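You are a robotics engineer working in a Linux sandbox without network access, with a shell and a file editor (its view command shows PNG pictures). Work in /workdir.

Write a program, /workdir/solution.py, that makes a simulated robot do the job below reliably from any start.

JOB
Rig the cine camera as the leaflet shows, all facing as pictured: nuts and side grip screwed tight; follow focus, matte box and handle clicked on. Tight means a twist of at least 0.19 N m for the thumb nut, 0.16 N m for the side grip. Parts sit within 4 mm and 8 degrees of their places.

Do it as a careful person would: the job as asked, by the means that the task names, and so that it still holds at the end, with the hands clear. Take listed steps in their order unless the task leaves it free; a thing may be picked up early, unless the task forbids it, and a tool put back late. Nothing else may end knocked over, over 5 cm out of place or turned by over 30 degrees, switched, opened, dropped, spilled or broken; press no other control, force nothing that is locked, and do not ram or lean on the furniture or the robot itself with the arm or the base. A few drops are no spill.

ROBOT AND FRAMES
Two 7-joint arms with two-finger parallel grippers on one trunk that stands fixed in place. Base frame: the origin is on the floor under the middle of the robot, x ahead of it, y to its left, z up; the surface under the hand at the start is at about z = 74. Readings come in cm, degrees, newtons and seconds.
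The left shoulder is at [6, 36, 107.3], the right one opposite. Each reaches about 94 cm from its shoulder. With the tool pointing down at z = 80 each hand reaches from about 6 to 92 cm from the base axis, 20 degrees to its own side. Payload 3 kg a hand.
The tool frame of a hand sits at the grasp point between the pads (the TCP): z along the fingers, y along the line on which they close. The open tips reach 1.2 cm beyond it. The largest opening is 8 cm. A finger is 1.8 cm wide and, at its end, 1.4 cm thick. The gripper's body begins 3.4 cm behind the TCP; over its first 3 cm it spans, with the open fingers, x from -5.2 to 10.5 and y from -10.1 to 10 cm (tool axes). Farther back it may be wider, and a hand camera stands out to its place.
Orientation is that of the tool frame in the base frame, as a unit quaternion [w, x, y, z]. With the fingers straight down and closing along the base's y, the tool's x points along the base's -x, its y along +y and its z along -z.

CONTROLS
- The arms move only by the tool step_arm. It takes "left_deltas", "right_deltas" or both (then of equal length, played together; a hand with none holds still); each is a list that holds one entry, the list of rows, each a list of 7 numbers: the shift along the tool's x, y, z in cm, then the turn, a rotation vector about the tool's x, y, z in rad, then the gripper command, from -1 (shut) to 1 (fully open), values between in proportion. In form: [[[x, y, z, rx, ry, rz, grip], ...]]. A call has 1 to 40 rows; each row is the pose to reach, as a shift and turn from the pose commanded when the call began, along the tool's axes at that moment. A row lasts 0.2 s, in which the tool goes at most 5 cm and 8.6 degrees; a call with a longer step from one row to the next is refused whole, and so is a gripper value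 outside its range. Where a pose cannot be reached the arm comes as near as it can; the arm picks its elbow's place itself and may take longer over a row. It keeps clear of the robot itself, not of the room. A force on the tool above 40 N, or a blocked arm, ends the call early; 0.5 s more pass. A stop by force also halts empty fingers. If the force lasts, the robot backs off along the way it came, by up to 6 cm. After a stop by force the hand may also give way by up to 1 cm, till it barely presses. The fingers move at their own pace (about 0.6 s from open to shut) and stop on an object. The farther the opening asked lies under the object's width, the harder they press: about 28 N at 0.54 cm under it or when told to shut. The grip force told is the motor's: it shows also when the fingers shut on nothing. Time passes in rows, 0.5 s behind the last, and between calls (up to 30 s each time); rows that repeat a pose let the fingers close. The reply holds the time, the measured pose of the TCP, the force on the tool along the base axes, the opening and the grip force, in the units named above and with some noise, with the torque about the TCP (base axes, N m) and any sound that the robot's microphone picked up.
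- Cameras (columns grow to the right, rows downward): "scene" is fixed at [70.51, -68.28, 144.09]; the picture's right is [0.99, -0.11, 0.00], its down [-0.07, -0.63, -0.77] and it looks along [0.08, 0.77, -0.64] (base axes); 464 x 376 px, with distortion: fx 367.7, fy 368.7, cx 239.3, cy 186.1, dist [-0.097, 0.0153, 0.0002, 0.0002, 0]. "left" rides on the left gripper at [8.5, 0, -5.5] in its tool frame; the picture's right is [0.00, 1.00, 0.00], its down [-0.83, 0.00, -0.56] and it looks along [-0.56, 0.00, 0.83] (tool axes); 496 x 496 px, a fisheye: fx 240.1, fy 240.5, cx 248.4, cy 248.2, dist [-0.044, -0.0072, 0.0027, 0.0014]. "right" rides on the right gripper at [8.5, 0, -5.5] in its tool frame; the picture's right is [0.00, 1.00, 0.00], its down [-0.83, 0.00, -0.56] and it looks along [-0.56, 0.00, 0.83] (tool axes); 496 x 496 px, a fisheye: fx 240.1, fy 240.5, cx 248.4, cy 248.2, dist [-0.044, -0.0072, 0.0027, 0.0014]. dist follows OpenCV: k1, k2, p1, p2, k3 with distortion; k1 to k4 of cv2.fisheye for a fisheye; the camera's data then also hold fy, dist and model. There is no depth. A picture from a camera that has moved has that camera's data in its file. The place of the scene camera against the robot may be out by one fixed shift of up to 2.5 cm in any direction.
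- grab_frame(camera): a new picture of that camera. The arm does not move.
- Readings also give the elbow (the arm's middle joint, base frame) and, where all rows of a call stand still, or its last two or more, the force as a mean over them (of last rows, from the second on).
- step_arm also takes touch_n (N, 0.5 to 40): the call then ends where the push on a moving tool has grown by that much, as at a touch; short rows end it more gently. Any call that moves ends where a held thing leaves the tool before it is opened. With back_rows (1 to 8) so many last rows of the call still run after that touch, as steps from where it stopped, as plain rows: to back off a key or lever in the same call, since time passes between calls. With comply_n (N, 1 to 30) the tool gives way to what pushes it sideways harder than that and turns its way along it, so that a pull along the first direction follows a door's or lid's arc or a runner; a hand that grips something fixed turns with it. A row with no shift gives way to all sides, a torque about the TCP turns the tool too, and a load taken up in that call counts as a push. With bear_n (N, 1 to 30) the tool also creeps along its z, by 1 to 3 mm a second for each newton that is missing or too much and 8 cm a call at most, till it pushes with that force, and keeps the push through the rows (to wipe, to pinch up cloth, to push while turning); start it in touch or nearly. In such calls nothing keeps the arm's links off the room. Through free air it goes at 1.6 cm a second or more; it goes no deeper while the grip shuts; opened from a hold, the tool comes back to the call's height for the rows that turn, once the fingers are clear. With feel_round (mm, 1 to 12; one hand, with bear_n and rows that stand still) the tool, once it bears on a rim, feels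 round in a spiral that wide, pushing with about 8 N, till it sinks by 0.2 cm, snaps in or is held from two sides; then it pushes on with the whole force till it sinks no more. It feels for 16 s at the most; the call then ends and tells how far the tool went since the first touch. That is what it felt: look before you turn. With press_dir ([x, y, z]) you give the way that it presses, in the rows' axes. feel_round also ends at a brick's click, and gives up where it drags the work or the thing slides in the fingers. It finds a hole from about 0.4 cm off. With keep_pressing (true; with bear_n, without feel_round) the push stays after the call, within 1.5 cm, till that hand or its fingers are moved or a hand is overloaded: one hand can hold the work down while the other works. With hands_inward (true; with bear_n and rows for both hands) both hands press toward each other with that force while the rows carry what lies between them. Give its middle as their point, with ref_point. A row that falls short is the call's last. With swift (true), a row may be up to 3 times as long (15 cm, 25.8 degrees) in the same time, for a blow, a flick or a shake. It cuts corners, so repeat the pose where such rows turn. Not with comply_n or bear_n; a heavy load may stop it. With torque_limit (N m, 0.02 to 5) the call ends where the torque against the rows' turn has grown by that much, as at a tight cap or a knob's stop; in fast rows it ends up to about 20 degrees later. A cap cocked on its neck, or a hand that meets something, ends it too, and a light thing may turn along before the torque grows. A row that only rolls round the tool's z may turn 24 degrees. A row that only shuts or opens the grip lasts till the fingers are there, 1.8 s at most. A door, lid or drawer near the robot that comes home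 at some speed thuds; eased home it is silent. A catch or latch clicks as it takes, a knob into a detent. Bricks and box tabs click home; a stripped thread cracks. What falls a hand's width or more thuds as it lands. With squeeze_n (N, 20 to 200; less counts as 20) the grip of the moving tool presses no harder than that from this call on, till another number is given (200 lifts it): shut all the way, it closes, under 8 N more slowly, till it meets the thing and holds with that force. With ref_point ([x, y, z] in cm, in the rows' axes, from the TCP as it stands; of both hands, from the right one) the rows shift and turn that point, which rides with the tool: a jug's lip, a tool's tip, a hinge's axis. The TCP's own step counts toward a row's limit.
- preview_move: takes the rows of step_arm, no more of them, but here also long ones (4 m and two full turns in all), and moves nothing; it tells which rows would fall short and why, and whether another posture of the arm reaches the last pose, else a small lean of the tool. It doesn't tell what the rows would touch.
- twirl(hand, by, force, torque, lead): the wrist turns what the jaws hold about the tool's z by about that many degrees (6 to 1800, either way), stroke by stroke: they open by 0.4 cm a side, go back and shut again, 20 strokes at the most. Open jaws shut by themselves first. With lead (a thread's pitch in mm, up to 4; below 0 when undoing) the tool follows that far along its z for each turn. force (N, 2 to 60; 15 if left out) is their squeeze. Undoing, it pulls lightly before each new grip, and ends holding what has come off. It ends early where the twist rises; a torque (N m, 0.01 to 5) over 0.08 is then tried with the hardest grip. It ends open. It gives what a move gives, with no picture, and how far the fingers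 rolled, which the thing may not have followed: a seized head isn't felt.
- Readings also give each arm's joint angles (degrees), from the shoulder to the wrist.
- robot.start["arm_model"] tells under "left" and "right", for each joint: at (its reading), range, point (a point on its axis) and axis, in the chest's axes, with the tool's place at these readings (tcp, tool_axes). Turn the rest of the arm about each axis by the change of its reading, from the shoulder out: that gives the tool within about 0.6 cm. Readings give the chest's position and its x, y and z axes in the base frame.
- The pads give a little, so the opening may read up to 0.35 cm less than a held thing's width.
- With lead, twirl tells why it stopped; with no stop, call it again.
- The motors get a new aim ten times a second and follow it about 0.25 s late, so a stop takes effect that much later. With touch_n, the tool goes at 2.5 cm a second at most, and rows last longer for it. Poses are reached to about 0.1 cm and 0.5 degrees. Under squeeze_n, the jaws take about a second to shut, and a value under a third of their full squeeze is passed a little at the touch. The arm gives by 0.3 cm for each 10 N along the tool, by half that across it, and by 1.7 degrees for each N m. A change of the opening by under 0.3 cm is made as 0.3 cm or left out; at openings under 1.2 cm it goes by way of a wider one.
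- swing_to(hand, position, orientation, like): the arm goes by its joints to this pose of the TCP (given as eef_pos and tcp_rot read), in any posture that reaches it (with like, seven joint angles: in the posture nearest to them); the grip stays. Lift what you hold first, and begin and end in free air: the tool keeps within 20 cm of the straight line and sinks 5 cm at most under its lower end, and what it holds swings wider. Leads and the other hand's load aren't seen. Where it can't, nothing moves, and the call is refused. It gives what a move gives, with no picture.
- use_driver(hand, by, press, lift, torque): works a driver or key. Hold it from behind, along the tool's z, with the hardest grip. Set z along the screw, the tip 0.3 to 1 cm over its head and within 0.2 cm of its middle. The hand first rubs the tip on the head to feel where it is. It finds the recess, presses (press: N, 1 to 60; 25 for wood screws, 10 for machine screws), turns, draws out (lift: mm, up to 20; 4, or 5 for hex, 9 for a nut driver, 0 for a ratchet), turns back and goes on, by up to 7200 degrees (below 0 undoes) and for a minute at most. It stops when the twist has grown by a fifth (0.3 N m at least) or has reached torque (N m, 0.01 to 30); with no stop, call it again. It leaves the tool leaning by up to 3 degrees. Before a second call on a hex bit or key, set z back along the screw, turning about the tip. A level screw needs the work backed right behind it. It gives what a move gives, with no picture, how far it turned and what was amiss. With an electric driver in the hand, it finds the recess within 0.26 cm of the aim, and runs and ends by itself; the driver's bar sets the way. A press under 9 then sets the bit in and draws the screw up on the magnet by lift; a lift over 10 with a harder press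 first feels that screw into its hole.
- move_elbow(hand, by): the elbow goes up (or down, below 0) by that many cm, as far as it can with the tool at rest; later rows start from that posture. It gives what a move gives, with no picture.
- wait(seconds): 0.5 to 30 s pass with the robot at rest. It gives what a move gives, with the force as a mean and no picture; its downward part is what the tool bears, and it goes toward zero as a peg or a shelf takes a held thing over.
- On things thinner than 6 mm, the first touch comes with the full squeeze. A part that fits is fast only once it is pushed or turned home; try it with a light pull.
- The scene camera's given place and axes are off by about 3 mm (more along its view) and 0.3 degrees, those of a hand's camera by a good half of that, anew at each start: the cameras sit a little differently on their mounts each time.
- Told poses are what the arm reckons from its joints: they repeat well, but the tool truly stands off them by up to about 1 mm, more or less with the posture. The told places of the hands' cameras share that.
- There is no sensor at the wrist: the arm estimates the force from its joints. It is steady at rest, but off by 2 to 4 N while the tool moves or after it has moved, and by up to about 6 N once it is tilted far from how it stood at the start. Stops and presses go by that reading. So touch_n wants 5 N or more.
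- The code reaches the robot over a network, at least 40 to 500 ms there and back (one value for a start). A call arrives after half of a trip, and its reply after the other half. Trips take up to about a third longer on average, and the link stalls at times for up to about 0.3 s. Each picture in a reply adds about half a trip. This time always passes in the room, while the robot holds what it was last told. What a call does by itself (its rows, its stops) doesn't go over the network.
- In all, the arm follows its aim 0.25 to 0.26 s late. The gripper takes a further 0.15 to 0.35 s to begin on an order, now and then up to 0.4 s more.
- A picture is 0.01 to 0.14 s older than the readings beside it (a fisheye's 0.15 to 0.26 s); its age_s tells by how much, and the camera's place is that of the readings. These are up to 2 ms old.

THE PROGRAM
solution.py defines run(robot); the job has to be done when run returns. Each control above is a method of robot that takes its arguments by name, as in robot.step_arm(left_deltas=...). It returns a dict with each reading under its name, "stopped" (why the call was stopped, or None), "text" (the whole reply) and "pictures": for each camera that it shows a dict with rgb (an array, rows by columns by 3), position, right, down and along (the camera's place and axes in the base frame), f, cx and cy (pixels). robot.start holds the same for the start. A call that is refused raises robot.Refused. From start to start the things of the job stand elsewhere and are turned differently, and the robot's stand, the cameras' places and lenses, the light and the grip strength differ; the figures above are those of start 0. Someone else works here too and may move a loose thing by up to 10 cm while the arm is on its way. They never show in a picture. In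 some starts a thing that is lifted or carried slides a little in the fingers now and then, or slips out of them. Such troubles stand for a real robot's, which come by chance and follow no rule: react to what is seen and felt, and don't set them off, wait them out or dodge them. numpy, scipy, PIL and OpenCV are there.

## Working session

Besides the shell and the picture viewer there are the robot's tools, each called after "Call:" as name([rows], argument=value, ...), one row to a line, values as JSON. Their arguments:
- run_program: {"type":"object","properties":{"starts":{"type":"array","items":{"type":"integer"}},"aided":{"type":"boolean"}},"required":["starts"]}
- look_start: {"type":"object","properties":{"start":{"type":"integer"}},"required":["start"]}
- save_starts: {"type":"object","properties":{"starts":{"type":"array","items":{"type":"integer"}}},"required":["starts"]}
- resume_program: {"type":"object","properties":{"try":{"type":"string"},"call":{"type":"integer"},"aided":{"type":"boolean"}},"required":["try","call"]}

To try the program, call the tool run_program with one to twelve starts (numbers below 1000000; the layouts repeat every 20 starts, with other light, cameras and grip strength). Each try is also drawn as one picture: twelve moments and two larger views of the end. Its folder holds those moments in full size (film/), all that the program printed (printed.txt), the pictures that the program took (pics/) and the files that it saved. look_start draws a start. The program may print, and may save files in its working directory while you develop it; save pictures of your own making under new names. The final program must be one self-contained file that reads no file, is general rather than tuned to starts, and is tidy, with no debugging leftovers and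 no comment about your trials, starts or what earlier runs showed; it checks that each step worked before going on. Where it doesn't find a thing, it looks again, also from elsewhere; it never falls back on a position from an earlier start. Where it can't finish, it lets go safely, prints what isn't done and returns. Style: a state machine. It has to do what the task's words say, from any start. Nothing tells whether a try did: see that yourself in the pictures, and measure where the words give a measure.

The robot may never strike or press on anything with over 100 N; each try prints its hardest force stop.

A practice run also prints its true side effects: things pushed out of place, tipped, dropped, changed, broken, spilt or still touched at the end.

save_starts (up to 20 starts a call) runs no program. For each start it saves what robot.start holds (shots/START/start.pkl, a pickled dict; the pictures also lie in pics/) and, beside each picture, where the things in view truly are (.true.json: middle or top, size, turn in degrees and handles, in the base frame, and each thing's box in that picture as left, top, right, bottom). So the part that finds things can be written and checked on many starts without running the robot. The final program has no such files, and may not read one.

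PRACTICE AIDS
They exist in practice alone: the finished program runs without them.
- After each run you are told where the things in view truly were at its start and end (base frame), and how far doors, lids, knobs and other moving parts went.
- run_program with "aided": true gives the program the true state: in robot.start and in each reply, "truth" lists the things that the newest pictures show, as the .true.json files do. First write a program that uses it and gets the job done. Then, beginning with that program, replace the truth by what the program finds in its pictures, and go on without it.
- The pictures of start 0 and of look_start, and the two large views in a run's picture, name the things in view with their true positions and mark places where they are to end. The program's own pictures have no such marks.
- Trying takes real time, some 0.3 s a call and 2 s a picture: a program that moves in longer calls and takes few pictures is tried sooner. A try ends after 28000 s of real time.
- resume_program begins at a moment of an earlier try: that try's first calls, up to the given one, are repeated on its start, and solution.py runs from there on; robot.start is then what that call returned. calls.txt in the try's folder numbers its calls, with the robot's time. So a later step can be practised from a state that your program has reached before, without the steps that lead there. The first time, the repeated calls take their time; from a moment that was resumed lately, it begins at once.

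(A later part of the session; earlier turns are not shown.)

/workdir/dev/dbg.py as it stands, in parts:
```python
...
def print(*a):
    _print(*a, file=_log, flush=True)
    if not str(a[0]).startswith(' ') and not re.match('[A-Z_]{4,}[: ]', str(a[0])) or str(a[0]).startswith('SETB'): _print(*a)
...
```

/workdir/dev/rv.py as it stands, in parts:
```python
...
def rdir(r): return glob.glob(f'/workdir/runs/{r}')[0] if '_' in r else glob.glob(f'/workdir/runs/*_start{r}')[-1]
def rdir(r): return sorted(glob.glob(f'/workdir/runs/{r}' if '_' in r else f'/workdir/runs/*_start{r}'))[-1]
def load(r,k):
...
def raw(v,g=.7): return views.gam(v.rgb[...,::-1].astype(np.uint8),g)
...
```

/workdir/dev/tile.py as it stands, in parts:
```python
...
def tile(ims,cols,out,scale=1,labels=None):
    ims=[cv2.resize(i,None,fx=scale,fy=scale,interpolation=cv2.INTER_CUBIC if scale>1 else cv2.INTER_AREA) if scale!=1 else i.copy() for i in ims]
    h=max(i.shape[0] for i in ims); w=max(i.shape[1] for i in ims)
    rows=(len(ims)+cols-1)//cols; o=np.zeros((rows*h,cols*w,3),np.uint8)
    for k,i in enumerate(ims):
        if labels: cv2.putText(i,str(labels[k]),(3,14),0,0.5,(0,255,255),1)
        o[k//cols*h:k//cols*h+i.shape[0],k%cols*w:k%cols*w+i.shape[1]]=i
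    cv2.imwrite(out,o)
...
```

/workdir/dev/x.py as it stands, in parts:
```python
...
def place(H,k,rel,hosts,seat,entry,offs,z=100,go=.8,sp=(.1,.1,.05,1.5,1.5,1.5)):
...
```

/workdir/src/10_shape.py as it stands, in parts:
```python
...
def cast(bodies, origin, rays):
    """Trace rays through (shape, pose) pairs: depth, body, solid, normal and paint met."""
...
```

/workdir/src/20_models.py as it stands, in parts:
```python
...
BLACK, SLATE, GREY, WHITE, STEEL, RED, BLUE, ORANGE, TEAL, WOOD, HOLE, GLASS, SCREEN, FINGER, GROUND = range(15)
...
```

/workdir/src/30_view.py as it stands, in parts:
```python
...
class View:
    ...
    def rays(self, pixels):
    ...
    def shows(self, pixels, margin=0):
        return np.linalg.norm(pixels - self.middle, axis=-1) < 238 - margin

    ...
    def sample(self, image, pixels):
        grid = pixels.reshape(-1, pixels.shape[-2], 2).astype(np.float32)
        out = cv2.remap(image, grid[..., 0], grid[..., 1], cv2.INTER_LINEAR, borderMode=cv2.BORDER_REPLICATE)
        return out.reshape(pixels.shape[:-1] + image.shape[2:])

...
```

```bash
cd /workdir && cat src/80_job.py dev/dbg.py dev/truth.py dev/tolerant.py dev/lg.sh dev/sub.py
```

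```text
# ---------------------------------------------------------------- the state machine

STATIONS = [[((50, 38), 0), ((68, 38), 0), ((68, 12), 0), ((50, 12), 0)],
            [((44, 54), 0), ((62, 52), 40), ((58, 28), -60), ((72, 24), 0), ((62, 2), 0), ((44, 4), -30)]]


class Job:
    """Each state is a method that does its step, checks it and returns the next state."""

    def __init__(self, robot):
        self.link = Link(robot)
        self.scene = Scene(self.link)
        self.planner = Planner(self.scene)
        self.part, self.move = self.scene.base, None
        self.stations, self.lost = 0, False

    def run(self):
        state = self.survey
        while state:
            try:
                state = state()
            except Trouble as trouble:
                print(f"{self.part.name}: {trouble}")
                self.part.setbacks += 1
                self.lost = isinstance(trouble, Lost)
                state = self.recover if self.part.setbacks <= 8 else None
        self.finish()

    # Motions that several states share.

    def go(self, hand, poses, **options):
        """Play the poses; a stop, a shortfall or a lost load is trouble."""
        reply = hand.play(poses, **options)
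        self.check_hold()
        if reply["stopped"] or gap_between(hand.tool, poses[-1])[0] > 1.0:
            raise Trouble(f"the {hand.side} hand was held up: {reply['stopped']}")

    def travel(self, hand, end):
        other = self.scene.other(hand)
        if gap_between(other.tool, other.home)[0] > 3 and end is not hand.home:
            self.travel(other, other.home)
        path = self.planner.route(hand, end)
        if not path and gap_between(hand.tool, hand.home)[0] > 3 and end is not hand.home:
            self.travel(hand, hand.home)
            path = self.planner.route(hand, end)
        if not path:
            raise Trouble(f"the {hand.side} hand finds no way")
        self.go(hand, path)

    def check_hold(self):
        hold = self.scene.hold
        if hold and not hold.firm():
            self.scene.hold = None
            if hold.part is not self.scene.base:
                hold.part.place = None
            raise Trouble("it slipped out of the fingers")

    def let_go(self, opening):
        hold = self.scene.hold
        self.scene.put(hold.part, hold.where())
        self.scene.hold = None
        hold.hand.open_to(opening)
        self.go(hold.hand, between(hold.hand.aim, backed(hold.hand.aim, 1.5), 0, 0.75)
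                + between(backed(hold.hand.aim, 1.5), backed(hold.hand.aim, STANDOFF), 0, 2) + [backed(hold.hand.aim, STANDOFF)])

    def lower(self):
        """Put what is held straight down on whatever is under it."""
        if self.scene.hold:
            hand = self.scene.hold.hand
            drop = lowest(self.scene.load(hand, hand.tool) + gripper(hand.tool, hand.opening)) - TABLE + 1
            hand.play(between(hand.aim, shifted(hand.aim, -drop * UP), 0, 0.25), touch_n=22 if self.part is self.scene.base else 7)
            hand.aim = hand.tool
            self.let_go(self.move.parting)

    def divert(self):
        """Make a free spot of the table the held part's goal."""
        move, kind = copy.copy(self.move), self.part.kind
        rest = np.argmax([place[2, :3] @ self.scene.hold.where()[2, :3] for place in kind.rests])
        if next(self.planner.placings(self.part, move, rest), None) is not None:
            self.move = move

    def height(self):
        """How far the held part is above its seat."""
        return (inverse(self.move.goal) @ self.scene.hold.where())[2, 3]

    def seated(self):
        part = self.part
        return self.height() < part.thread + min(0.5, 0.55 * (part.entry - part.thread))

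    def over_goal(self, height):
        return self.scene.hold.tool_for(self.move.goal @ pose((0, 0, height)))

    # The states.

    def survey(self):
        """Look over the whole table, from other stations each time, and find all things."""
        scene, views = self.scene, []
        for hand in scene.hands:
            for (x, y), yaw in STATIONS[self.stations % len(STATIONS)]:
                tool = pose((x, hand.sign * y, 103), turn("z", hand.sign * yaw) @ DOWN)
                hanging = lowest(gripper(tool, 8) + scene.load(hand, tool))
                top = max((apply(place, shape.corners)[:, 2].max() for shape, place in scene.bodies()), default=0)
                self.travel(hand, shifted(tool, max(0, top + 3 - hanging) * UP))
                views.append(scene.look(hand))
        if scene.ground is None:
            for hand in scene.hands:
                hand.calibrate(views)
        scene.take_stock(views)
        if self.part.place is None:
            self.stations += 1
            raise Trouble("it isn't to be seen")
        return self.bring if scene.hold else self.choose

    def choose(self):
        """Go on with the leaflet's next part."""
        self.part = next((part for part in self.scene.parts if not part.mounted), self.part)
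        if self.part.mounted:
            return None
        return self.survey if self.part.place is None else self.plan

    def plan(self):
        part, planner = self.part, self.planner
        if part is self.scene.base:
            goal = planner.base_goal() if part.setbacks < 5 else None
            self.move = None if goal is None else planner.base_move(goal)
            if self.move is None:
                part.mounted = True
                return self.choose
        else:
            self.move = planner.mounting(part, part.place) or planner.parking(part)
            if self.move is None:
                self.part, self.move = planner.clearing(part)
            if self.move is None:
                raise Trouble("no hand can take it as it lies")
        return self.approach

    def approach(self):
        """Stand the open hand off the part and make sure of the part's place."""
        part, move, hand = self.part, self.move, self.move.hand
        planned = part.place
        hand.open_to(move.opening)
        self.travel(hand, backed(planned @ move.grip, STANDOFF))
        if not self.scene.refit_loose(part, [self.scene.look(hand)]):
            raise Trouble("it is no longer where it was seen")
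        part.place = min((part.place @ twin for twin in part.kind.twins()), key=lambda place: gap_between(place, planned)[1])
        distance, angle = gap_between(planned, part.place)
        return self.plan if distance > 1.2 or angle > 20 else self.grasp

    def grasp(self):
        part, move, hand = self.part, self.move, self.move.hand
        tool = part.place @ move.grip
        self.go(hand, between(hand.aim, backed(tool, STANDOFF - 1)))
        hand.play(between(hand.aim, backed(tool, 1), 0, 0.5) + between(backed(tool, 1), tool, 0, 0.25) + [tool], touch_n=7)
        if gap_between(hand.tool, tool)[0] > 0.4:
            raise Trouble("the fingers met something on the way to it")
        hand.open_to(8 if move.pinch.inside else 0)
        if abs(hand.opening - move.pinch.width) > 0.5:
            hand.open_to(move.opening)
            raise Trouble("the fingers didn't close on it")
        self.scene.hold = Hold(hand, part)
        if move.path:
            return self.shift_base
        self.go(hand, between(hand.aim, shifted(hand.aim, 2.4 * UP), 0, 0.8))
        return self.bring

    def shift_base(self):
        """Carry the base just over the trays' rims, or drag it, and see where it has come to stand."""
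        move, hand, hold = self.move, self.move.hand, self.scene.hold
        lift = 2.3 * UP * move.pinch.inside
        self.go(hand, between(hand.aim, shifted(hand.aim, lift), 0, 0.4)
                + [shifted(hold.tool_for(place), lift) for place in move.path])
        self.go(hand, between(hand.aim, hold.tool_for(move.goal), 0, 0.4) + [hold.tool_for(move.goal)])
        self.let_go(move.parting)
        if not self.scene.refit_rig([self.scene.look(hand)], 0.8):
            raise Trouble("it isn't where it was set down")
        return self.choose

    def bring(self):
        return self.align if self.move.mounts else self.set_down

    def set_down(self):
        """Put the part on a free spot of the table, to take it anew."""
        scene, move, hand = self.scene, self.move, self.move.hand
        self.travel(hand, shifted(scene.hold.tool_for(move.goal), 5 * UP))
        scene.refit_held([scene.look(hand)])
        tool = scene.hold.tool_for(move.goal)
        self.go(hand, between(hand.aim, shifted(tool, 1.5 * UP), None, 1.0))
        hand.play(between(hand.aim, shifted(tool, -0.6 * UP), 0, 0.15), touch_n=6)
        self.check_hold()
        hand.aim = shifted(hand.tool, 0.03 * UP)
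        self.let_go(move.parting)
        self.part.place = self.part.kind.tidied(self.part.place)
        if not scene.refit_loose(self.part, [scene.look(hand)]):
            raise Trouble("it didn't stay where it was set down")
        return self.choose

    def align(self):
        """Hover over the seat and look, till the part hangs right above it."""
        scene, part, move, hand = self.scene, self.part, self.move, self.move.hand
        views = []
        for attempt in range(5):
            move.goal = min(part.seats(), key=lambda seat: gap_between(seat, move.goal)[1])
            hover = self.over_goal(part.entry + (0.6 if attempt else 3.5))
            if attempt:
                self.go(hand, between(hand.aim, hover, None, 0.5) + [hover], touch_n=8)
            else:
                self.travel(hand, hover)
            views = views[-1:] + [scene.look(hand)]
            if not scene.refit_rig(views, 0.15 if attempt else 0.4):
                raise Lost("the rig is no longer where it was seen")
            if part.host is not scene.base:
                fit = scene.fit(part.host, part.host.place, views, (0.08, 0.08, 0.05, 0.4, 0.4, 0.8))
                part.host.place = fit.place if fit.merit > FAINT else part.host.place
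            scene.refit_held(views)
            move.goal = min(part.seats(), key=lambda seat: gap_between(seat, move.goal)[1])
            distance, angle = gap_between(hand.tool, self.over_goal(part.entry + 0.6))
            if attempt and distance < 0.4 and angle < 2.5:
                return self.insert
        raise Trouble("it doesn't come to hang over its seat")

    def insert(self):
        """Lower the part onto its seat; where it lands on a rim, feel for the way in."""
        part, hand = self.part, self.move.hand
        self.link.sounds.clear()
        hand.settle(self.over_goal(part.entry + 0.35))
        marks = [hand.aim] + [self.over_goal(z) for z in (part.entry - 0.3, min(part.entry - 0.3, part.thread + 0.5), part.thread - 0.45)]
        hand.play([tool for a, b, step in zip(marks, marks[1:], (0.15, 0.5, 0.15)) for tool in between(a, b, 0, step)], touch_n=7)
        self.check_hold()
        if not self.seated():
            down = -hand.aim[:3, :3].T @ self.move.goal[:3, 2]
            hand.play([hand.aim] * 2, feel_round=4, bear_n=12, press_dir=down.tolist())
            hand.aim = hand.tool
            self.check_hold()
        if not self.seated():
            raise Trouble("it doesn't go onto its seat")
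        return self.click if part.clicks else self.screw if part.torque else self.release

    def click(self):
        """Push the part home till its catch is heard, or holds against a light pull."""
        hand = self.move.hand
        rest = hand.tool
        for depth in (1.15, 1.6):
            if not any(re.search("snap|click", sound) for sound in self.link.sounds):
                hand.play(between(hand.aim, shifted(rest, -depth * UP), 0, 0.15), touch_n=30)
                hand.play(between(hand.aim, shifted(rest, -0.1 * UP), 0, 0.5))
                self.check_hold()
        if not any(re.search("snap|click", sound) for sound in self.link.sounds):
            rest = hand.tool
            if not hand.play(between(hand.aim, shifted(rest, 0.8 * UP), 0, 0.1), touch_n=9)["stopped"]:
                raise Trouble("it didn't click")
            hand.settle(rest)
        return self.release

    def screw(self):
        """Turn the part till it is tight."""
        part, hand = self.part, self.move.hand
        for _ in range(8):
            reply = self.link.call("twirl", hand=hand.side, by=720, force=20, torque=part.torque, lead=1.5)
            hand.aim, hand.asked = hand.tool, hand.opening
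            if "rose to the torque" in reply["text"]:
                return self.release
        self.let_go(self.move.parting)
        raise Trouble("it doesn't come tight")

    def release(self):
        """Let go, and see that the part sits at its seat."""
        scene, part, hand = self.scene, self.part, self.move.hand
        if not part.torque:
            hand.aim = shifted(hand.tool, 0.03 * UP)
        self.let_go(self.move.parting)
        part.place = self.move.goal
        views = [scene.look(hand)]
        fit = scene.fit(part, part.place, views, (0.15, 0.15, 0.15, 1.5, 1.5, 1.5))
        distance, angle = gap_between(fit.place, self.move.goal)
        part.place = fit.place
        if fit.merit < FAINT or distance > 0.35 or angle > 5:
            raise Trouble("it doesn't sit at its seat")
        part.place, part.mounted = self.move.goal, True
        return self.choose

    def recover(self):
        """After trouble: get the hand clear, then try again with what it holds, or see anew where everything is."""
        scene, part, hold = self.scene, self.part, self.scene.hold
        for hand in scene.hands:
            hand.aim = hand.tool
        hand = self.move.hand if self.move else None
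        if hold and part is scene.base:
            self.lower()
        elif hold:
            if hand.play(between(hand.aim, shifted(hand.aim, 2.5 * UP), 0, 0.25), touch_n=12)["stopped"]:
                self.check_hold()
                self.lower()
        elif hand and hand.aim[2, 3] < 100:
            hand.play(between(hand.aim, backed(hand.aim, 4), 0, 0.8))
        if self.lost or not scene.hold:
            return self.survey
        hold.tries += 1
        if hold.tries > 2 and part.kind.upright:
            self.divert()
        return self.bring

    def finish(self):
        """Put down what is held, take both hands clear and tell what is left to do."""
        steps = [self.divert, self.set_down, self.lower] if self.scene.hold and self.part is not self.scene.base else [self.lower]
        steps += [lambda hand=hand: self.travel(hand, hand.home) for hand in self.scene.hands]
        for step in steps:
            try:
                step()
            except Trouble as trouble:
                print(trouble)
        left = [part.name for part in self.scene.parts[1:] if not part.mounted]
        print("Not done: " + ", ".join(left) if left else "The camera is rigged.")


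def run(robot):
    Job(robot).run()


# ---- development wrapper
import pickle, time, traceback
DBG = dict(views=[], truth=[], t0=time.process_time())
_log = open('log.txt', 'w')
_print = print
def print(*a):
    _print(*a, file=_log, flush=True)
    if not str(a[0]).startswith(' ') and not re.match('[A-Z_]{4,}[: ]', str(a[0])) or str(a[0]).startswith('SETB'): _print(*a)
def _now(job): return job.link.reading['t']
_call = Link.call
def call(self, control, **a):
    r = _call(self, control, **a); DBG['n'] = DBG.get('n', 0) + 1
    for t in r.get('truth') or []:
        DBG['truth'] = [u for u in DBG['truth'] if not (u['name'] == t['name'] and (t['name'] not in ('thumb nut', 'cage post') or u.get('_n') != DBG['n'])) ] + [dict(t, _n=DBG['n'])]
    if control != 'grab_frame':
        h = a.get('hand') or ('left' if 'left_deltas' in a else 'right')
        rows = a.get(h + '_deltas', [[]])[0]; o = {k: (np.round(v, 2).tolist() if k == 'press_dir' else v) for k, v in a.items() if 'deltas' not in k}
        extra = ' | '.join(l for l in r['text'].split('\n') if l and not re.match(r'(t|left_[\w ]+|right_[\w ]+|chest \w+):|\w+ joints allow', l))
        print('   #%d t%.0f %s n%d %s -> %s w%.2f F%s %s' % (DBG['n'], r['t'], h[0], len(rows), o or '', np.round(r[h + '_eef_pos'], 2).tolist(), r[h + '_grip_width'], np.round(r[h + '_wrist_force']).astype(int).tolist(), extra[:400]))
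    return r
Link.call = call
def _err(part, place):
    if place is None or not DBG['truth']: return ''
    key = TRUE_NAMES[{'teal filter': 'teal filter frame', 'orange filter': 'orange filter frame', 'battery': 'brick battery', 'microphone': 'camera microphone'}.get(part.name, part.name)]
    c = apply(place, TRUE_CENTRE[key]); best = None
    for t in DBG['truth']:
        if TRUE_NAMES.get(t['name']) == key and t['_n'] >= DBG['n'] - 1:
            d = c - t['centre']
            if best is None or np.linalg.norm(d) < np.linalg.norm(best[0]): best = d, t
    if best is None: return ''
    return 'ERR %s yaw %.1f tilt %.1f/%.1f' % (np.round(best[0], 2).tolist(), wrap(heading(place) - best[1]['yaw']) if part.kind.fold == 1 else 0, tilt(place), best[1]['tilt'])
_init = Fit.__init__
def init(self, *a):
    _init(self, *a); DBG.setdefault('fits', []).append(self); DBG['fits'] = DBG['fits'][-4:]
Fit.__init__ = init
_look = Scene.look
def look(self, hand):
    v = _look(self, hand); k = len(DBG['views']); DBG['views'].append(k)
    pickle.dump(dict(rgb=v.rgb.astype(np.uint8), place=v.place, tool=v.tool, focal=v.focal, middle=v.middle, dist=v.dist, white=v.white, hands=[(h.tool, h.opening) for h in self.hands], side=hand.side,
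                     parts=[p.place for p in self.parts], mounted=[p.mounted for p in self.parts], hold=self.hold and (self.parts.index(self.hold.part), self.hold.place, self.hold.hand.side),
                     truth=[t for t in DBG['truth'] if t['_n'] == DBG['n']]), open('view%03d.pkl' % k, 'wb'))
    print('   #%d view %d %s' % (DBG['n'], k, hand.side)); return v
Scene.look = look
def _wrap(name, what):
    f = getattr(Scene, name)
    def g(self, *a):
        DBG['fits'] = []; part, before = what(self, a); r = f(self, *a)
        after = r.place if name == 'fit' else self.hold.where() if name == 'refit_held' else part.place
        if not DBG.get('quiet'):
            tw = twist_between(before, after)
            print('     %s %s %s moved %s %s %s' % (name, part.name, ' '.join('%.2f' % f.score + ('*%.2f' % f.agreement if hasattr(f, 'agreement') else '') for f in DBG['fits']), np.round(tw[:3], 2).tolist(), np.round(np.degrees(tw[3:]), 1).tolist(), _err(part, after)))
        return r
    setattr(Scene, name, g)
_wrap('refit_rig', lambda s, a: (s.base, s.base.place)); _wrap('fit', lambda s, a: (a[0], a[1])); _wrap('refit_held', lambda s, a: (s.hold.part, s.hold.where()))
_stock = Scene.take_stock
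def stock(self, views):
    DBG['quiet'] = True
    try: _stock(self, views)
    finally: DBG['quiet'] = False
    print('     stock', ', '.join('%s %s' % (p.name, None if p.place is None else '%s/%.0f/%.0f' % (np.round(p.place[:3, 3], 1).tolist(), heading(p.place), tilt(p.place))) for p in self.parts if not p.mounted))
Scene.take_stock = stock
def _state(name):
    f = getattr(Job, name)
    def g(self):
        if name not in ('choose', 'bring', 'plan'): print('%s: %s t%.0f cpu%.0f' % (name.upper(), self.part.name, _now(self), time.process_time() - DBG['t0']))
        if name == 'choose' and 'STOP' in globals() and STOP(self): return None
        r = f(self); m = self.move
        if name == 'plan' and m:
            p = self.part; print('PLAN %s %s p%d %s lean %.0f/%.0f op %.1f/%.1f goal %s %.0f' % (p.name, m.hand.side, p.kind.pinches.index(m.pinch), 'mount' if m.mounts else 'MOVE', lean(p.place @ m.grip), lean(m.goal @ m.grip), m.opening, m.parting, np.round(m.goal[:3, 3], 1), heading(m.goal)))
        if name in ('insert', 'click', 'screw') and self.scene.hold: print('     height %.2f' % self.height())
        return r
    setattr(Job, name, g)
for _n in [n for n, f in vars(Job).items() if callable(f) and f.__code__.co_argcount == 1 and n not in ('run', 'check_hold', 'height', 'seated')]: _state(_n)
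def run(robot):
    job = Job(robot)
    try: job.run()
    except Exception: print(traceback.format_exc())
    print('SETBACKS', {p.name: p.setbacks for p in job.scene.parts if p.setbacks}, 't %.0f cpu %.0f views %d' % (_now(job), time.process_time() - DBG['t0'], len(DBG['views'])))
# dev only: poses from the practice truth
TRUE_NAMES={'rod base':'base','cine camera':'camera','orange filter frame':'orange','teal filter frame':'teal','brick battery':'battery','top plate':'plate','cage post':'post','camera microphone':'mic','field monitor':'monitor','follow focus':'focus','matte box':'matte','thumb nut':'nut','side grip':'grip','top handle':'handle'}
TRUE_CENTRE={'base':(0.15,-1.8,6.5),'camera':(-2.68,-0.03,3.5),'orange':(0,0,5.2),'teal':(0,0,5.2),'battery':(0,0,3.6),'plate':(0,0,0.9),'post':(0,0,3.6),'mic':(-0.15,0,2.0),'monitor':(0,0,3.6),'focus':(0,-1.6,2.63),'matte':(0.05,0,5.3),'nut':(0,0,0.75),'grip':(0,0,4.4),'handle':(-2.93,0,3.0)}
def true_poses(things):
    out=[]
    for t in things:
        k=TRUE_NAMES.get(t['name'])
        if k: out.append((k,pose(t['centre'],turn('z',t['yaw']))@pose(-np.array(TRUE_CENTRE[k])),t['tilt']))
    return out
# data-gathering: never doubt a release; skip a part after 3 setbacks
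_release = Job.release
def release(self):
    try: return _release(self)
    except Trouble as t:
        if self.scene.hold: raise
        print('(ignored) %s: %s' % (self.part.name, t)); self.part.place, self.part.mounted = self.move.goal, True; return self.choose
Job.release = release
#!/bin/bash
# lg.sh START [from-regex] [lines]
d=$(ls -d /workdir/runs/*_start$1 | tail -1); [[ $1 == *_* ]] && d=/workdir/runs/$1; f=$d/log.txt; [ -f $f ] || f=$d/printed.txt
sed -E 's/(left|right) joints allow a turn[^|]*\|? ?//; s/the force on the tool changed by as much[^|]*/TOUCH/' $f | awk -v p="${2:-.}" -v n="${3:-100000}" '!s&&$0~p{s=1} s&&c++<n' | cut -c1-${W:-260}
def sub(f,*pairs):
    f='/workdir/src/'+f if '/' not in f else f
    s=open(f).read()
    for a,b in zip(pairs[::2],pairs[1::2]):
        assert s.count(a)==1,(f,a,s.count(a)); s=s.replace(a,b)
    open(f,'w').write(s)
def cut(f,a,b,new):
    f='/workdir/src/'+f if '/' not in f else f
    s=open(f).read(); assert s.count(a)==1,(a,s.count(a)); i=s.index(a); j=s.index(b,i) if b else len(s)
    open(f,'w').write(s[:i]+new+s[j:])
```

```bash
cd /workdir && ls runs v | head -120; cat dev/rv.py dev/t4.py dev/r4.sh dev/g6.py dev/g4.py dev/lib.py dev/sv.py dev/mock.py
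```

```text
runs:
002_start1
003_start14
004_start14
005_start14
006_start14
007_start14
008_start14
009_start14
010_start14
011_start14
012_start14
013_start14
014_start14
015_start14
016_start14
017_start14
018_start20
018_start22
018_start23
018_start24
018_start28
018_start29
018_start30
018_start32
018_start33
018_start35
018_start38
018_start39
019_start21
019_start22
019_start24
019_start39
020_start21
020_start22
020_start24
020_start39

v:
a.png
b.png
c.png
l0.png
l1.png
l2.png
sc0.png
sc12.png
sc18.png
sc6.png
from lib import *
import glob
def rdir(r): return glob.glob(f'/workdir/runs/{r}')[0] if '_' in r else glob.glob(f'/workdir/runs/*_start{r}')[-1]
def rdir(r): return sorted(glob.glob(f'/workdir/runs/{r}' if '_' in r else f'/workdir/runs/*_start{r}'))[-1]
def load(r,k):
    d=pickle.load(open(f'{rdir(r)}/view{k:03d}.pkl','rb')); v=View.__new__(View)
    v.rgb=d['rgb'].astype(np.float32)
    for a in('place','tool','focal','middle','dist','white'): setattr(v,a,d[a])
    v.hands=[b for t,o in d['hands'] for b in gripper(t,o)]; P=leaflet()
    for p,T,m in zip(P,d['parts'],d['mounted']): p.place,p.mounted=T,m
    v.held=None; v.bodies=list(v.hands)
    if d['hold']:
        i,T,side=d['hold']; P[i].place=d['hands'][side=='right'][0]@T; v.held=P[i]; v.bodies.append(P[i].body)
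    v.parts=P; v.truth=d['truth']; v.d=d; return v
def raw(v,g=.7): return views.gam(v.rgb[...,::-1].astype(np.uint8),g)
if __name__=='__main__':
    ims=[]; span=float(sys.argv[1]); dots=int(sys.argv[2])
    for a in sys.argv[3:]:
        r,ks=a.split(':')
        for k in ks.split(','):
            v=load(r,int(k)); c=apply(v.tool,(0,0,2.5 if v.held else 7))
            if span==0: ims.append(raw(v)); continue
            ims.append(overlay(v,[p.body for p in v.parts if p.place is not None and np.linalg.norm(p.place[:3,3]-c)<25]*bool(dots),c,span,520,others=v.hands))
    tile(ims,3,'v/a.png')
from sv import *
if len(sys.argv)<2:
    for k,K in KINDS.items(): print(k,[np.round(r[2,:3],1).tolist() for r in K.rests])
for n in [int(a) for a in sys.argv[1:]] or STARTS[:1]:
    vs,th=survey(n); tr=true_poses(th); t0=time.time(); S=Search(vs,Ground(vs,[]),(32,-66),(100,66)); others=[]; line=[]
    for k,K in KINDS.items():
        for _ in range(2 if k in('post','nut') else 1):
            t1=time.time(); f=S.find(K,others); others.append((K.shape,f.place))
            c=apply(f.place,TRUE_CENTRE[k]); e=min(((np.linalg.norm(apply(T,TRUE_CENTRE[k])-c),abs(wrap(heading(T)-heading(f.place))) if t<20 and K.fold==1 else 0,abs(t-np.degrees(np.arccos(f.place[2,2])))) for a,T,t in tr if a==k),default=(9,9,9))
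            bad=e[0]>.4 or e[1]>4 or e[2]>4
            line.append('%s%s %.0f*%.0f%s'%('!!' if bad else '',k[:3],100*f.score,100*f.agreement,' (%.1f %.0f %.0f)'%e if bad else ''))
    print(n,'%.0fs'%(time.time()-t0),', '.join(line),flush=True)
    pickle.dump([p for _,p in others],open(f'dev/found{n}.pkl','wb'))
export OMP_NUM_THREADS=1 OPENBLAS_NUM_THREADS=1; (python3 dev/t4.py 22 23 24 28 29 30 > /tmp/a.txt &  python3 dev/t4.py 32 33 35 38 39 20 > /tmp/b.txt; wait); cat /tmp/a.txt /tmp/b.txt
from rv import *
r=sys.argv[1]; vs=[load(r,k) for k in range(8)]
for v in vs: v.balance([])
print([np.round(v.white).tolist() for v in vs])
S=Search(vs,Ground(vs,[]),*REACH)
for K in (GRIP,PLATE,MIC):
    for vote,g in S.guesses(K,0,K.perch,[],3):
        print('%.3f'%vote,np.round(g[:3,3],1),[('%.2f*%.2f'%(f.score,f.agreement)) for f in S.tried(K,g,[])],[vs.index(v) for v in nearest_views(vs,g[:3,3])])
tile([raw(v,1) for v in vs[4:]],4,'v/a.png',.8)
from sv import *
ims=[];rs=[]
for n in [int(a) for a in sys.argv[1:]] or STARTS:
    vs,th=survey(n); pl,_=pickle.load(open(f'dev/stock{n}.pkl','rb')); B=[(p.kind.shape,T) for p,T in zip(leaflet(),pl)]
    g=Ground(vs,B); g0=Ground(vs,[])
    im=np.zeros(g.top.shape+(3,),np.uint8); im[g0.top]=60; im[g.room>0]=200; im[g.in_tray]=(0,120,0); im[...,2]=np.where(g.tall>0,100+g.tall*5,im[...,2])
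    im[g.grid.footprint(B)]=(255,120,0); ims+=[im[::-1,::-1]]
    pickle.dump((pl,g.__dict__|{'grid':0,'rims':[T for _,T in g.rims]}),open(f'dev/stock{n}.pkl','wb'))
tile(ims,3,'v/a.png',1.7,STARTS)
import glob,json,sys,pickle,time
sys.path.insert(0,'/workdir/dev')
import io_, views
from tile import tile
for _f in sorted(glob.glob('/workdir/src/*.py')):
    exec(compile(open(_f).read(),_f,'exec'))
def overlay(v,bodies,c,span,w=450,g=0.6,others=(),col=(0,255,0)):
    p=dict(position=v.place[:3,3],right=v.place[:3,0],down=v.place[:3,1],along=v.place[:3,2],f=v.focal[0],fy=v.focal[1],cx=v.middle[0],cy=v.middle[1],dist=v.dist,model='fisheye',bgr=np.clip(v.rgb[...,::-1],0,255).astype(np.uint8))
    im,q=views.vcam(p,c,span,w); im=views.gam(im,g)
    for i,(s,T) in enumerate(bodies):
        o=Outline(v,s,T,[b for j,b in enumerate(bodies) if j!=i]+list(others),most=1500)
        for u in io_.project(q,apply(T,o.points)):
            if np.abs(u).max()<2000: cv2.circle(im,(int(u[0]*8),int(u[1]*8)),6,col,-1,cv2.LINE_AA,3)
    return im
exec(open('/workdir/dev/truth.py').read())
def truth_of(i):
    th=[]
    for c in ['scene','left','right']:
        for t in json.load(open(f'/workdir/shots/{i}/pics/000_{c}.true.json'))['things']:
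            t.pop('box',None)
            if t not in th: th.append(t)
    return true_poses(th)
SH=dict(base=rod_base(),focus=follow_focus(),camera=cine_camera(),matte=matte_box(),orange=filter_frame(ORANGE),teal=filter_frame(TEAL),battery=battery(),plate=top_plate(),post=cage_post(),nut=thumb_nut(),grip=side_grip(),mic=microphone(),handle=top_handle(),monitor=field_monitor())
SH={k:Shape(v) for k,v in SH.items()}
from lib import *
class FakeLink:
    def __init__(s,S): s.reading=S
def survey(n):
    L=pickle.load(open(f'runs/018_start{n}/log.pkl','rb')); lk=FakeLink(L[0][1]); H={s:Hand(lk,s) for s in('left','right')}; vs=[]; th=[]
    for side,r,g in L[1:]:
        lk.reading=r; v=H[side].view(g['pictures'][side]); v.bodies=sum((gripper(h.tool,h.opening) for h in H.values()),[]); v.balance([]); vs.append(v)
        for t in g['truth']:
            t=dict(t); t.pop('box',None)
            if not any(t['name']==u['name'] and np.abs(np.array(t['centre'])-u['centre']).max()<.3 for u in th): th.append(t)
    for h in H.values(): h.calibrate(vs)
    return vs,th
STARTS=[20,22,23,24,28,29,30,32,33,35,38,39]

KINDS=dict(base=BASE,camera=CAMERA,orange=ORANGE_FILTER,teal=TEAL_FILTER,battery=BATTERY,post=POST,grip=GRIP,handle=HANDLE,matte=MATTE,focus=FOCUS,monitor=MONITOR,mic=MIC,nut=NUT,plate=PLATE)
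from sv import *
import os
class Mock:
    class Refused(Exception): pass
    def __init__(s,start):
        s.start=start; s.r={k:v for k,v in start.items() if k!='pictures'}; lk=FakeLink(start); s.H={h:Hand(lk,h) for h in('left','right')}; s.aim={h:s.H[h].tool for h in s.H}; s.j={h:s.H[h].joints for h in s.H}; s.t=0
        s.r.update(stopped=None,text='heard: snap\nrose to the torque')
    def step_arm(s,left_deltas=None,right_deltas=None,**o):
        h='left' if left_deltas else 'right'; rows=(left_deltas or right_deltas)[0]; assert 1<=len(rows)<=40
        a=s.aim[h]; prev=a; s.t+=.8+.2*len(rows)
        for r in rows:
            T=a@pose(r[:3],Rotation.from_rotvec(r[3:6]).as_matrix()); d,g=gap_between(prev,T); assert d<=5 and g<=8.6,(d,g); prev=T
            j=s.H[h].arm.solve(T,s.j[h]); assert j is not None and s.H[h].arm.slack(j)>0,('ik',np.round(T[:3,3]),j); s.j[h]=j
        s.aim[h]=T; q=Rotation.from_matrix(T[:3,:3]).as_quat(); w=(r[6]+1)*4; m=s.job.move
        if m and m.hand.side==h and (w==0 or w==8 and m.pinch.inside): w=m.pinch.width
        s.r=dict(s.r); s.r.update({h+'_eef_pos':T[:3,3],h+'_tcp_rot':[q[3],*q[:3]],h+'_joint angles':np.degrees(s.j[h]),h+'_grip_width':w}); return s.r
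    def twirl(s,**o): return s.r
def test(n,verbose):
    L=pickle.load(open(f'runs/018_start{n}/log.pkl','rb')); rb=Mock(L[0][1]); job=Job(rb); rb.job=job; sc=job.scene; cache=f'dev/stock{n}.pkl'
    if not os.path.exists(cache):
        vs,th=survey(n); sc.take_stock(vs); pickle.dump(([p.place for p in sc.parts],sc.ground.__dict__|{'grid':0,'rims':[T for _,T in sc.ground.rims]}),open(cache,'wb'))
    pl,g=pickle.load(open(cache,'rb')); sc.ground=Ground.__new__(Ground); sc.ground.__dict__.update(g); sc.ground.grid=Grid((20,-80),(115,80),.7); sc.ground.rims=[(TRAY_RIM,T) for T in g['rims']]
    for p,T in zip(sc.parts,pl): p.place=T
    if 'HOOK' in globals(): HOOK(job)
    sc.look=lambda h:None; sc.refit_rig=sc.refit_loose=sc.refit_held=lambda *a:True; sc.take_stock=lambda v:None
    class F: merit=1
    def fit(part,guess,*a): f=F(); f.place=guess; return f
    sc.fit=fit; plan=job.plan; out=[]
    def plan2():
        t0=time.time(); r=plan(); m=job.move; p=job.part
        if m:
            B=sc.base.place; s='%s %s p%d %s lean %.0f/%.0f op %.1f/%.1f goal %s %.0f cam %.0f (%.1fs)'%(p.name,m.hand.side[0],p.kind.pinches.index(m.pinch),'mount' if m.mounts else 'MOVE',lean(p.place@m.grip),lean(m.goal@m.grip),m.opening,m.parting,np.round(m.goal[:3,3]),heading(m.goal),heading(inverse(B)@m.goal@m.grip),time.time()-t0)
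            if m.path: s+=' from %s %.0f n%d inside %s'%(np.round(p.place[:2,3]),heading(p.place),len(m.path),m.pinch.inside)
            if verbose or not m.mounts or m.pinch.price or lean(p.place@m.grip)>3 or abs(wrap(heading(inverse(B)@m.goal@m.grip)-p.bearing))>20: print('  ',s,flush=True)
        return r
    job.plan=plan2; t0=time.time(); print('start',n); job.run(); print('   sim %.0f cpu %.0f'%(rb.t,time.time()-t0))
if __name__=='__main__':
    for a in sys.argv[1:]: test(int(a),len(sys.argv)==2)
```

View /workdir/start0/pics/000_scene.png

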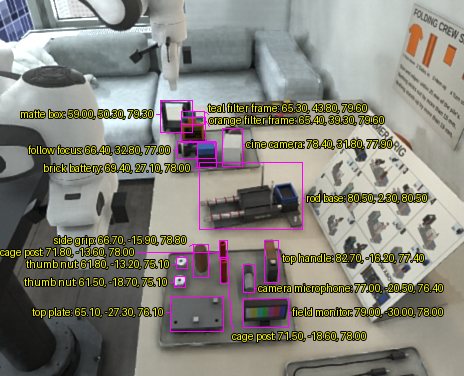

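```bash
cd /workdir && export OMP_NUM_THREADS=1 OPENBLAS_NUM_THREADS=1 && cat > dev/w1.py <<'E'
from rv import *
import os
for r in ['020_start22','020_start21','020_start24','020_start39']:
    n=len(glob.glob(rdir(r)+'/view*.pkl')); print(r,n)
    for side in ('left','right'):
        out=[]
        for k in range(min(n,60)):
            d=pickle.load(open(f'{rdir(r)}/view{k:03d}.pkl','rb'))
            if d['side']!=side: continue
            w=d['white']; rgb=d['rgb'].astype(float)
            # finger colour
            out.append('%d:%.0f/%+.0f/%+.0f'%(k,w[1],100*np.log(w[0]/w[1]),100*np.log(w[2]/w[1])))
        print(' ',side,' '.join(out))
E
python3 dev/w1.py
```

```text
020_start22 98
  left 0:193/+2/-5 1:181/+7/-9 2:184/+7/-9 3:207/+5/-7 10:174/+1/-4 11:205/+0/-4 12:189/+1/-4 13:169/+3/-7 14:190/+7/-10 15:176/+8/-10 16:187/+7/-10 17:196/+2/-5 18:199/+7/-9 19:189/+7/-9 20:192/+7/-9 34:206/+2/-5 35:216/+7/-9 36:204/+7/-9 37:180/+7/-9 46:185/+8/-10 47:186/+8/-10 48:176/+8/-10 49:177/+8/-10 50:183/+7/-9 51:203/+8/-9 52:194/+8/-10 53:195/+8/-10 54:195/+2/-5 55:193/+8/-10 56:211/+8/-10 57:195/+8/-10 58:192/+2/-5 59:185/+8/-10
  right 4:171/+0/-4 5:195/-4/+4 6:173/+3/-6 7:174/+1/-5 8:182/+0/-3 9:184/+3/-7 21:159/+0/-4 22:162/+1/-4 23:191/+4/-6 24:178/+2/-5 25:169/+0/-5 26:164/-0/-4 27:181/-0/-4 28:171/-0/-4 29:137/+1/-4 30:178/+0/-4 31:178/-0/-4 32:182/-0/-4 33:116/+1/-4 38:162/-0/-4 39:155/+0/-4 40:194/+4/-7 41:189/+3/-6 42:184/+4/-7 43:196/+3/-6 44:187/+3/-7 45:203/+3/-6
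020_start21 46
  left 0:144/-2/-3 1:136/-1/-4 2:138/+4/-8 3:137/+1/-6 20:138/-2/-3 21:127/+0/-5 22:148/+4/-8 23:154/+4/-8 29:144/-2/-3 30:134/+3/-7 31:151/+4/-8 32:143/+4/-8 38:150/-2/-3 39:138/+4/-8 40:147/+4/-8 41:140/+4/-8
  right 4:165/-0/-5 5:189/+4/-8 6:220/+4/-8 7:200/-0/-4 8:207/+4/-8 9:201/+3/-8 10:200/-4/-1 11:189/+4/-8 12:186/+4/-8 13:194/+4/-9 14:193/+4/-8 15:180/+4/-9 16:200/+4/-8 17:165/-1/-4 18:202/-1/-4 19:194/-1/-4 24:170/-0/-4 25:207/+4/-8 26:213/+3/-8 27:201/+3/-7 28:162/-1/-4 33:164/-0/-5 34:189/+3/-8 35:207/+3/-7 36:209/+3/-7 37:145/-0/-5 42:190/+2/-6 43:185/+3/-8 44:203/+3/-7 45:195/+3/-7
020_start24 50
  left 0:216/+3/-6 1:220/+8/-9 2:206/+8/-10 3:220/+6/-9 10:180/+2/-5 11:203/+2/-5 12:190/+2/-5 13:191/+3/-6 14:207/+8/-10 15:193/+8/-11 16:191/+8/-10 20:222/+3/-6 21:200/+7/-9 22:218/+8/-9 23:206/+5/-8 29:233/+3/-6 30:215/+8/-9 31:205/+8/-9 32:191/+5/-8 37:210/+3/-6 38:226/+2/-6 39:214/+8/-9 40:213/+8/-9 41:208/+8/-9 42:172/+6/-8
  right 4:156/+5/-8 5:153/+5/-8 6:164/+9/-11 7:159/+6/-9 8:162/+9/-11 9:178/+8/-10 17:156/+5/-9 18:162/+5/-9 19:148/+5/-9 24:156/+5/-8 25:162/+5/-8 26:176/+9/-10 27:156/+5/-8 28:155/+5/-8 33:166/+5/-8 34:149/+5/-8 35:181/+9/-10 36:164/+5/-8 43:163/+5/-7 44:151/+5/-7 45:148/+6/-9 46:183/+9/-10 47:170/+8/-10 48:172/+5/-8 49:145/+5/-8
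020_start39 39
  left 0:206/+3/-5 1:224/+7/-8 2:217/+7/-8 3:190/+6/-7 8:198/+9/-10 9:215/+4/-7 10:191/+2/-3 11:219/+1/-4 12:216/+2/-4 13:192/+4/-6 14:187/+8/-9 15:196/+8/-9 16:203/+8/-9 20:212/+3/-5 21:229/+7/-8 22:208/+8/-9 23:217/+7/-9 29:194/+3/-5 30:210/+7/-8 31:227/+7/-9 32:224/+7/-9
  right 4:158/+3/-3 5:151/+4/-3 6:174/+6/-5 7:174/+4/-4 17:172/+4/-5 18:169/+3/-4 19:176/+3/-4 24:167/+3/-3 25:160/+4/-3 26:179/+6/-6 27:183/+5/-4 28:177/+3/-4 33:156/+3/-3 34:159/+4/-3 35:186/+6/-6 36:191/+5/-5 37:179/+4/-4 38:162/+3/-3
```

```bash
cd /workdir && export OMP_NUM_THREADS=1 OPENBLAS_NUM_THREADS=1 && cat > dev/w2.py <<'E'
from rv import *
for r in ['020_start22','020_start21','020_start24','020_start39']:
    n=len(glob.glob(rdir(r)+'/view*.pkl')); print(r,n)
    out={'left':[],'right':[]}
    for k in range(min(n,40)):
        v=load(r,k); px=np.indices((160,160)).reshape(2,-1).T*3.+8; px=px[v.shows(px,10)]
        _,b,part,nrm,paint=cast(v.bodies,v.place[:3,3],v.rays(px))
        own=np.isin(b,[1,2] if v.d['side']=='left' else [4,5])&(paint==FINGER)
        c=np.median(v.sample(v.rgb,px[own][None])[0],0); w=v.white
        out[v.d['side']].append('%d:%.0f/%+.0f/%+.0f[%.0f/%+.0f/%+.0f]'%(k,w[1],100*np.log(w[0]/w[1]),100*np.log(w[2]/w[1]),c[1],100*np.log(c[0]/c[1]),100*np.log(c[2]/c[1])))
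    for s in out: print(' ',s,' '.join(out[s]))
tile([raw(load('020_start22',k),1) for k in (0,1,4,5,13,14)],3,'v/a.png',.8)
E
python3 dev/w2.py
```

```text
020_start22 98
  left 0:193/+2/-5[171/-4/+3] 1:181/+7/-9[172/-2/+5] 2:184/+7/-9[172/-4/+5] 3:207/+5/-7[191/-3/+5] 10:174/+1/-4[191/-4/+6] 11:205/+0/-4[211/-4/+5] 12:189/+1/-4[188/-5/+6] 13:169/+3/-7[143/+2/-1] 14:190/+7/-10[152/+2/-4] 15:176/+8/-10[130/+6/-4] 16:187/+7/-10[168/+5/-6] 17:196/+2/-5[195/-3/+5] 18:199/+7/-9[201/-4/+3] 19:189/+7/-9[212/-3/+2] 20:192/+7/-9[224/-3/+3] 34:206/+2/-5[203/-4/+4] 35:216/+7/-9[218/-4/+3] 36:204/+7/-9[229/-3/+2] 37:180/+7/-9[210/-2/+3]
  right 4:171/+0/-4[162/-7/+7] 5:195/-4/+4[166/-6/+6] 6:173/+3/-6[157/-5/+9] 7:174/+1/-5[142/-4/+6] 8:182/+0/-3[135/-6/+9] 9:184/+3/-7[169/-2/-2] 21:159/+0/-4[167/-7/+7] 22:162/+1/-4[181/-6/+6] 23:191/+4/-6[195/-8/+7] 24:178/+2/-5[187/-8/+7] 25:169/+0/-5[156/-6/+5] 26:164/-0/-4[178/-8/+8] 27:181/-0/-4[193/-8/+9] 28:171/-0/-4[132/-9/+9] 29:137/+1/-4[152/-7/+4] 30:178/+0/-4[205/-7/+7] 31:178/-0/-4[205/-7/+8] 32:182/-0/-4[203/-8/+6] 33:116/+1/-4[136/-2/+1] 38:162/-0/-4[173/-8/+8] 39:155/+0/-4[181/-7/+7]
020_start21 46
  left 0:144/-2/-3[125/-7/+5] 1:136/-1/-4[125/-4/+5] 2:138/+4/-8[124/-3/+3] 3:137/+1/-6[124/-7/+3] 20:138/-2/-3[122/-8/+5] 21:127/+0/-5[121/-6/+5] 22:148/+4/-8[137/-5/+2] 23:154/+4/-8[134/-7/+3] 29:144/-2/-3[128/-7/+5] 30:134/+3/-7[124/-7/+4] 31:151/+4/-8[140/-5/+3] 32:143/+4/-8[127/-6/+4] 38:150/-2/-3[134/-8/+5] 39:138/+4/-8[122/-7/+3]
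  right 4:165/-0/-5[146/-6/+4] 5:189/+4/-8[169/-5/+2] 6:220/+4/-8[199/-6/+2] 7:200/-0/-4[174/-6/+3] 8:207/+4/-8[160/-6/+4] 9:201/+3/-8[182/-7/+3] 10:200/-4/-1[132/-3/+0] 11:189/+4/-8[128/-2/-2] 12:186/+4/-8[120/-2/-2] 13:194/+4/-9[141/+0/+1] 14:193/+4/-8[158/+2/-4] 15:180/+4/-9[139/+1/-4] 16:200/+4/-8[177/+2/-2] 17:165/-1/-4[156/-6/+3] 18:202/-1/-4[191/-7/+4] 19:194/-1/-4[182/-6/+4] 24:170/-0/-4[158/-6/+3] 25:207/+4/-8[184/-7/+4] 26:213/+3/-8[196/-7/+3] 27:201/+3/-7[172/-7/+4] 28:162/-1/-4[133/-9/+5] 33:164/-0/-5[169/-6/+4] 34:189/+3/-8[173/-8/+3] 35:207/+3/-7[188/-7/+4] 36:209/+3/-7[189/-8/+4] 37:145/-0/-5[130/-9/+6]
020_start24 50
  left 0:216/+3/-6[214/-4/+3] 1:220/+8/-9[231/-4/+3] 2:206/+8/-10[212/-2/+2] 3:220/+6/-9[229/-1/+3] 10:180/+2/-5[206/-3/+5] 11:203/+2/-5[232/-3/+3] 12:190/+2/-5[215/-4/+4] 13:191/+3/-6[166/+3/-4] 14:207/+8/-10[169/+5/-6] 15:193/+8/-11[151/+6/-6] 16:191/+8/-10[172/+5/-8] 20:222/+3/-6[226/-4/+3] 21:200/+7/-9[210/-3/+3] 22:218/+8/-9[250/-2/+1] 23:206/+5/-8[253/-0/+0] 29:233/+3/-6[236/-3/+3] 30:215/+8/-9[226/-3/+3] 31:205/+8/-9[236/-3/+4] 32:191/+5/-8[241/-3/+3] 37:210/+3/-6[243/-4/+4] 38:226/+2/-6[216/-4/+4] 39:214/+8/-9[218/-4/+3]
  right 4:156/+5/-8[154/-3/+3] 5:153/+5/-8[170/-1/+0] 6:164/+9/-11[171/-1/+2] 7:159/+6/-9[159/-1/+1] 8:162/+9/-11[120/+2/-4] 9:178/+8/-10[170/-3/+2] 17:156/+5/-9[150/-3/+1] 18:162/+5/-9[189/-3/+3] 19:148/+5/-9[166/-3/+3] 24:156/+5/-8[155/-3/+3] 25:162/+5/-8[177/-2/+2] 26:176/+9/-10[189/-3/+3] 27:156/+5/-8[182/-3/+1] 28:155/+5/-8[162/-4/+3] 33:166/+5/-8[175/-3/+2] 34:149/+5/-8[167/-4/+2] 35:181/+9/-10[194/-3/+3] 36:164/+5/-8[202/-3/+3]
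020_start39 39
  left 0:206/+3/-5[201/-4/+6] 1:224/+7/-8[228/-3/+5] 2:217/+7/-8[216/-2/+4] 3:190/+6/-7[184/-4/+7] 8:198/+9/-10[162/+1/-4] 9:215/+4/-7[221/-4/+5] 10:191/+2/-3[209/-4/+7] 11:219/+1/-4[237/-4/+5] 12:216/+2/-4[231/-5/+7] 13:192/+4/-6[169/+2/-1] 14:187/+8/-9[154/+4/-3] 15:196/+8/-9[152/+5/-4] 16:203/+8/-9[188/+5/-5] 20:212/+3/-5[216/-4/+5] 21:229/+7/-8[233/-3/+5] 22:208/+8/-9[232/-3/+3] 23:217/+7/-9[250/-1/+1] 29:194/+3/-5[198/-4/+5] 30:210/+7/-8[211/-3/+5] 31:227/+7/-9[251/-2/+1] 32:224/+7/-9[251/-1/+0]
  right 4:158/+3/-3[141/-4/+8] 5:151/+4/-3[163/-3/+8] 6:174/+6/-5[160/-3/+12] 7:174/+4/-4[142/-1/+9] 17:172/+4/-5[149/-3/+6] 18:169/+3/-4[180/-5/+8] 19:176/+3/-4[178/-5/+9] 24:167/+3/-3[171/-5/+9] 25:160/+4/-3[173/-4/+8] 26:179/+6/-6[176/-4/+8] 27:183/+5/-4[187/-4/+7] 28:177/+3/-4[190/-8/+12] 33:156/+3/-3[158/-4/+8] 34:159/+4/-3[174/-5/+8] 35:186/+6/-6[187/-5/+8] 36:191/+5/-5[203/-4/+7] 37:179/+4/-4[192/-8/+12] 38:162/+3/-3[164/-5/+9]
```

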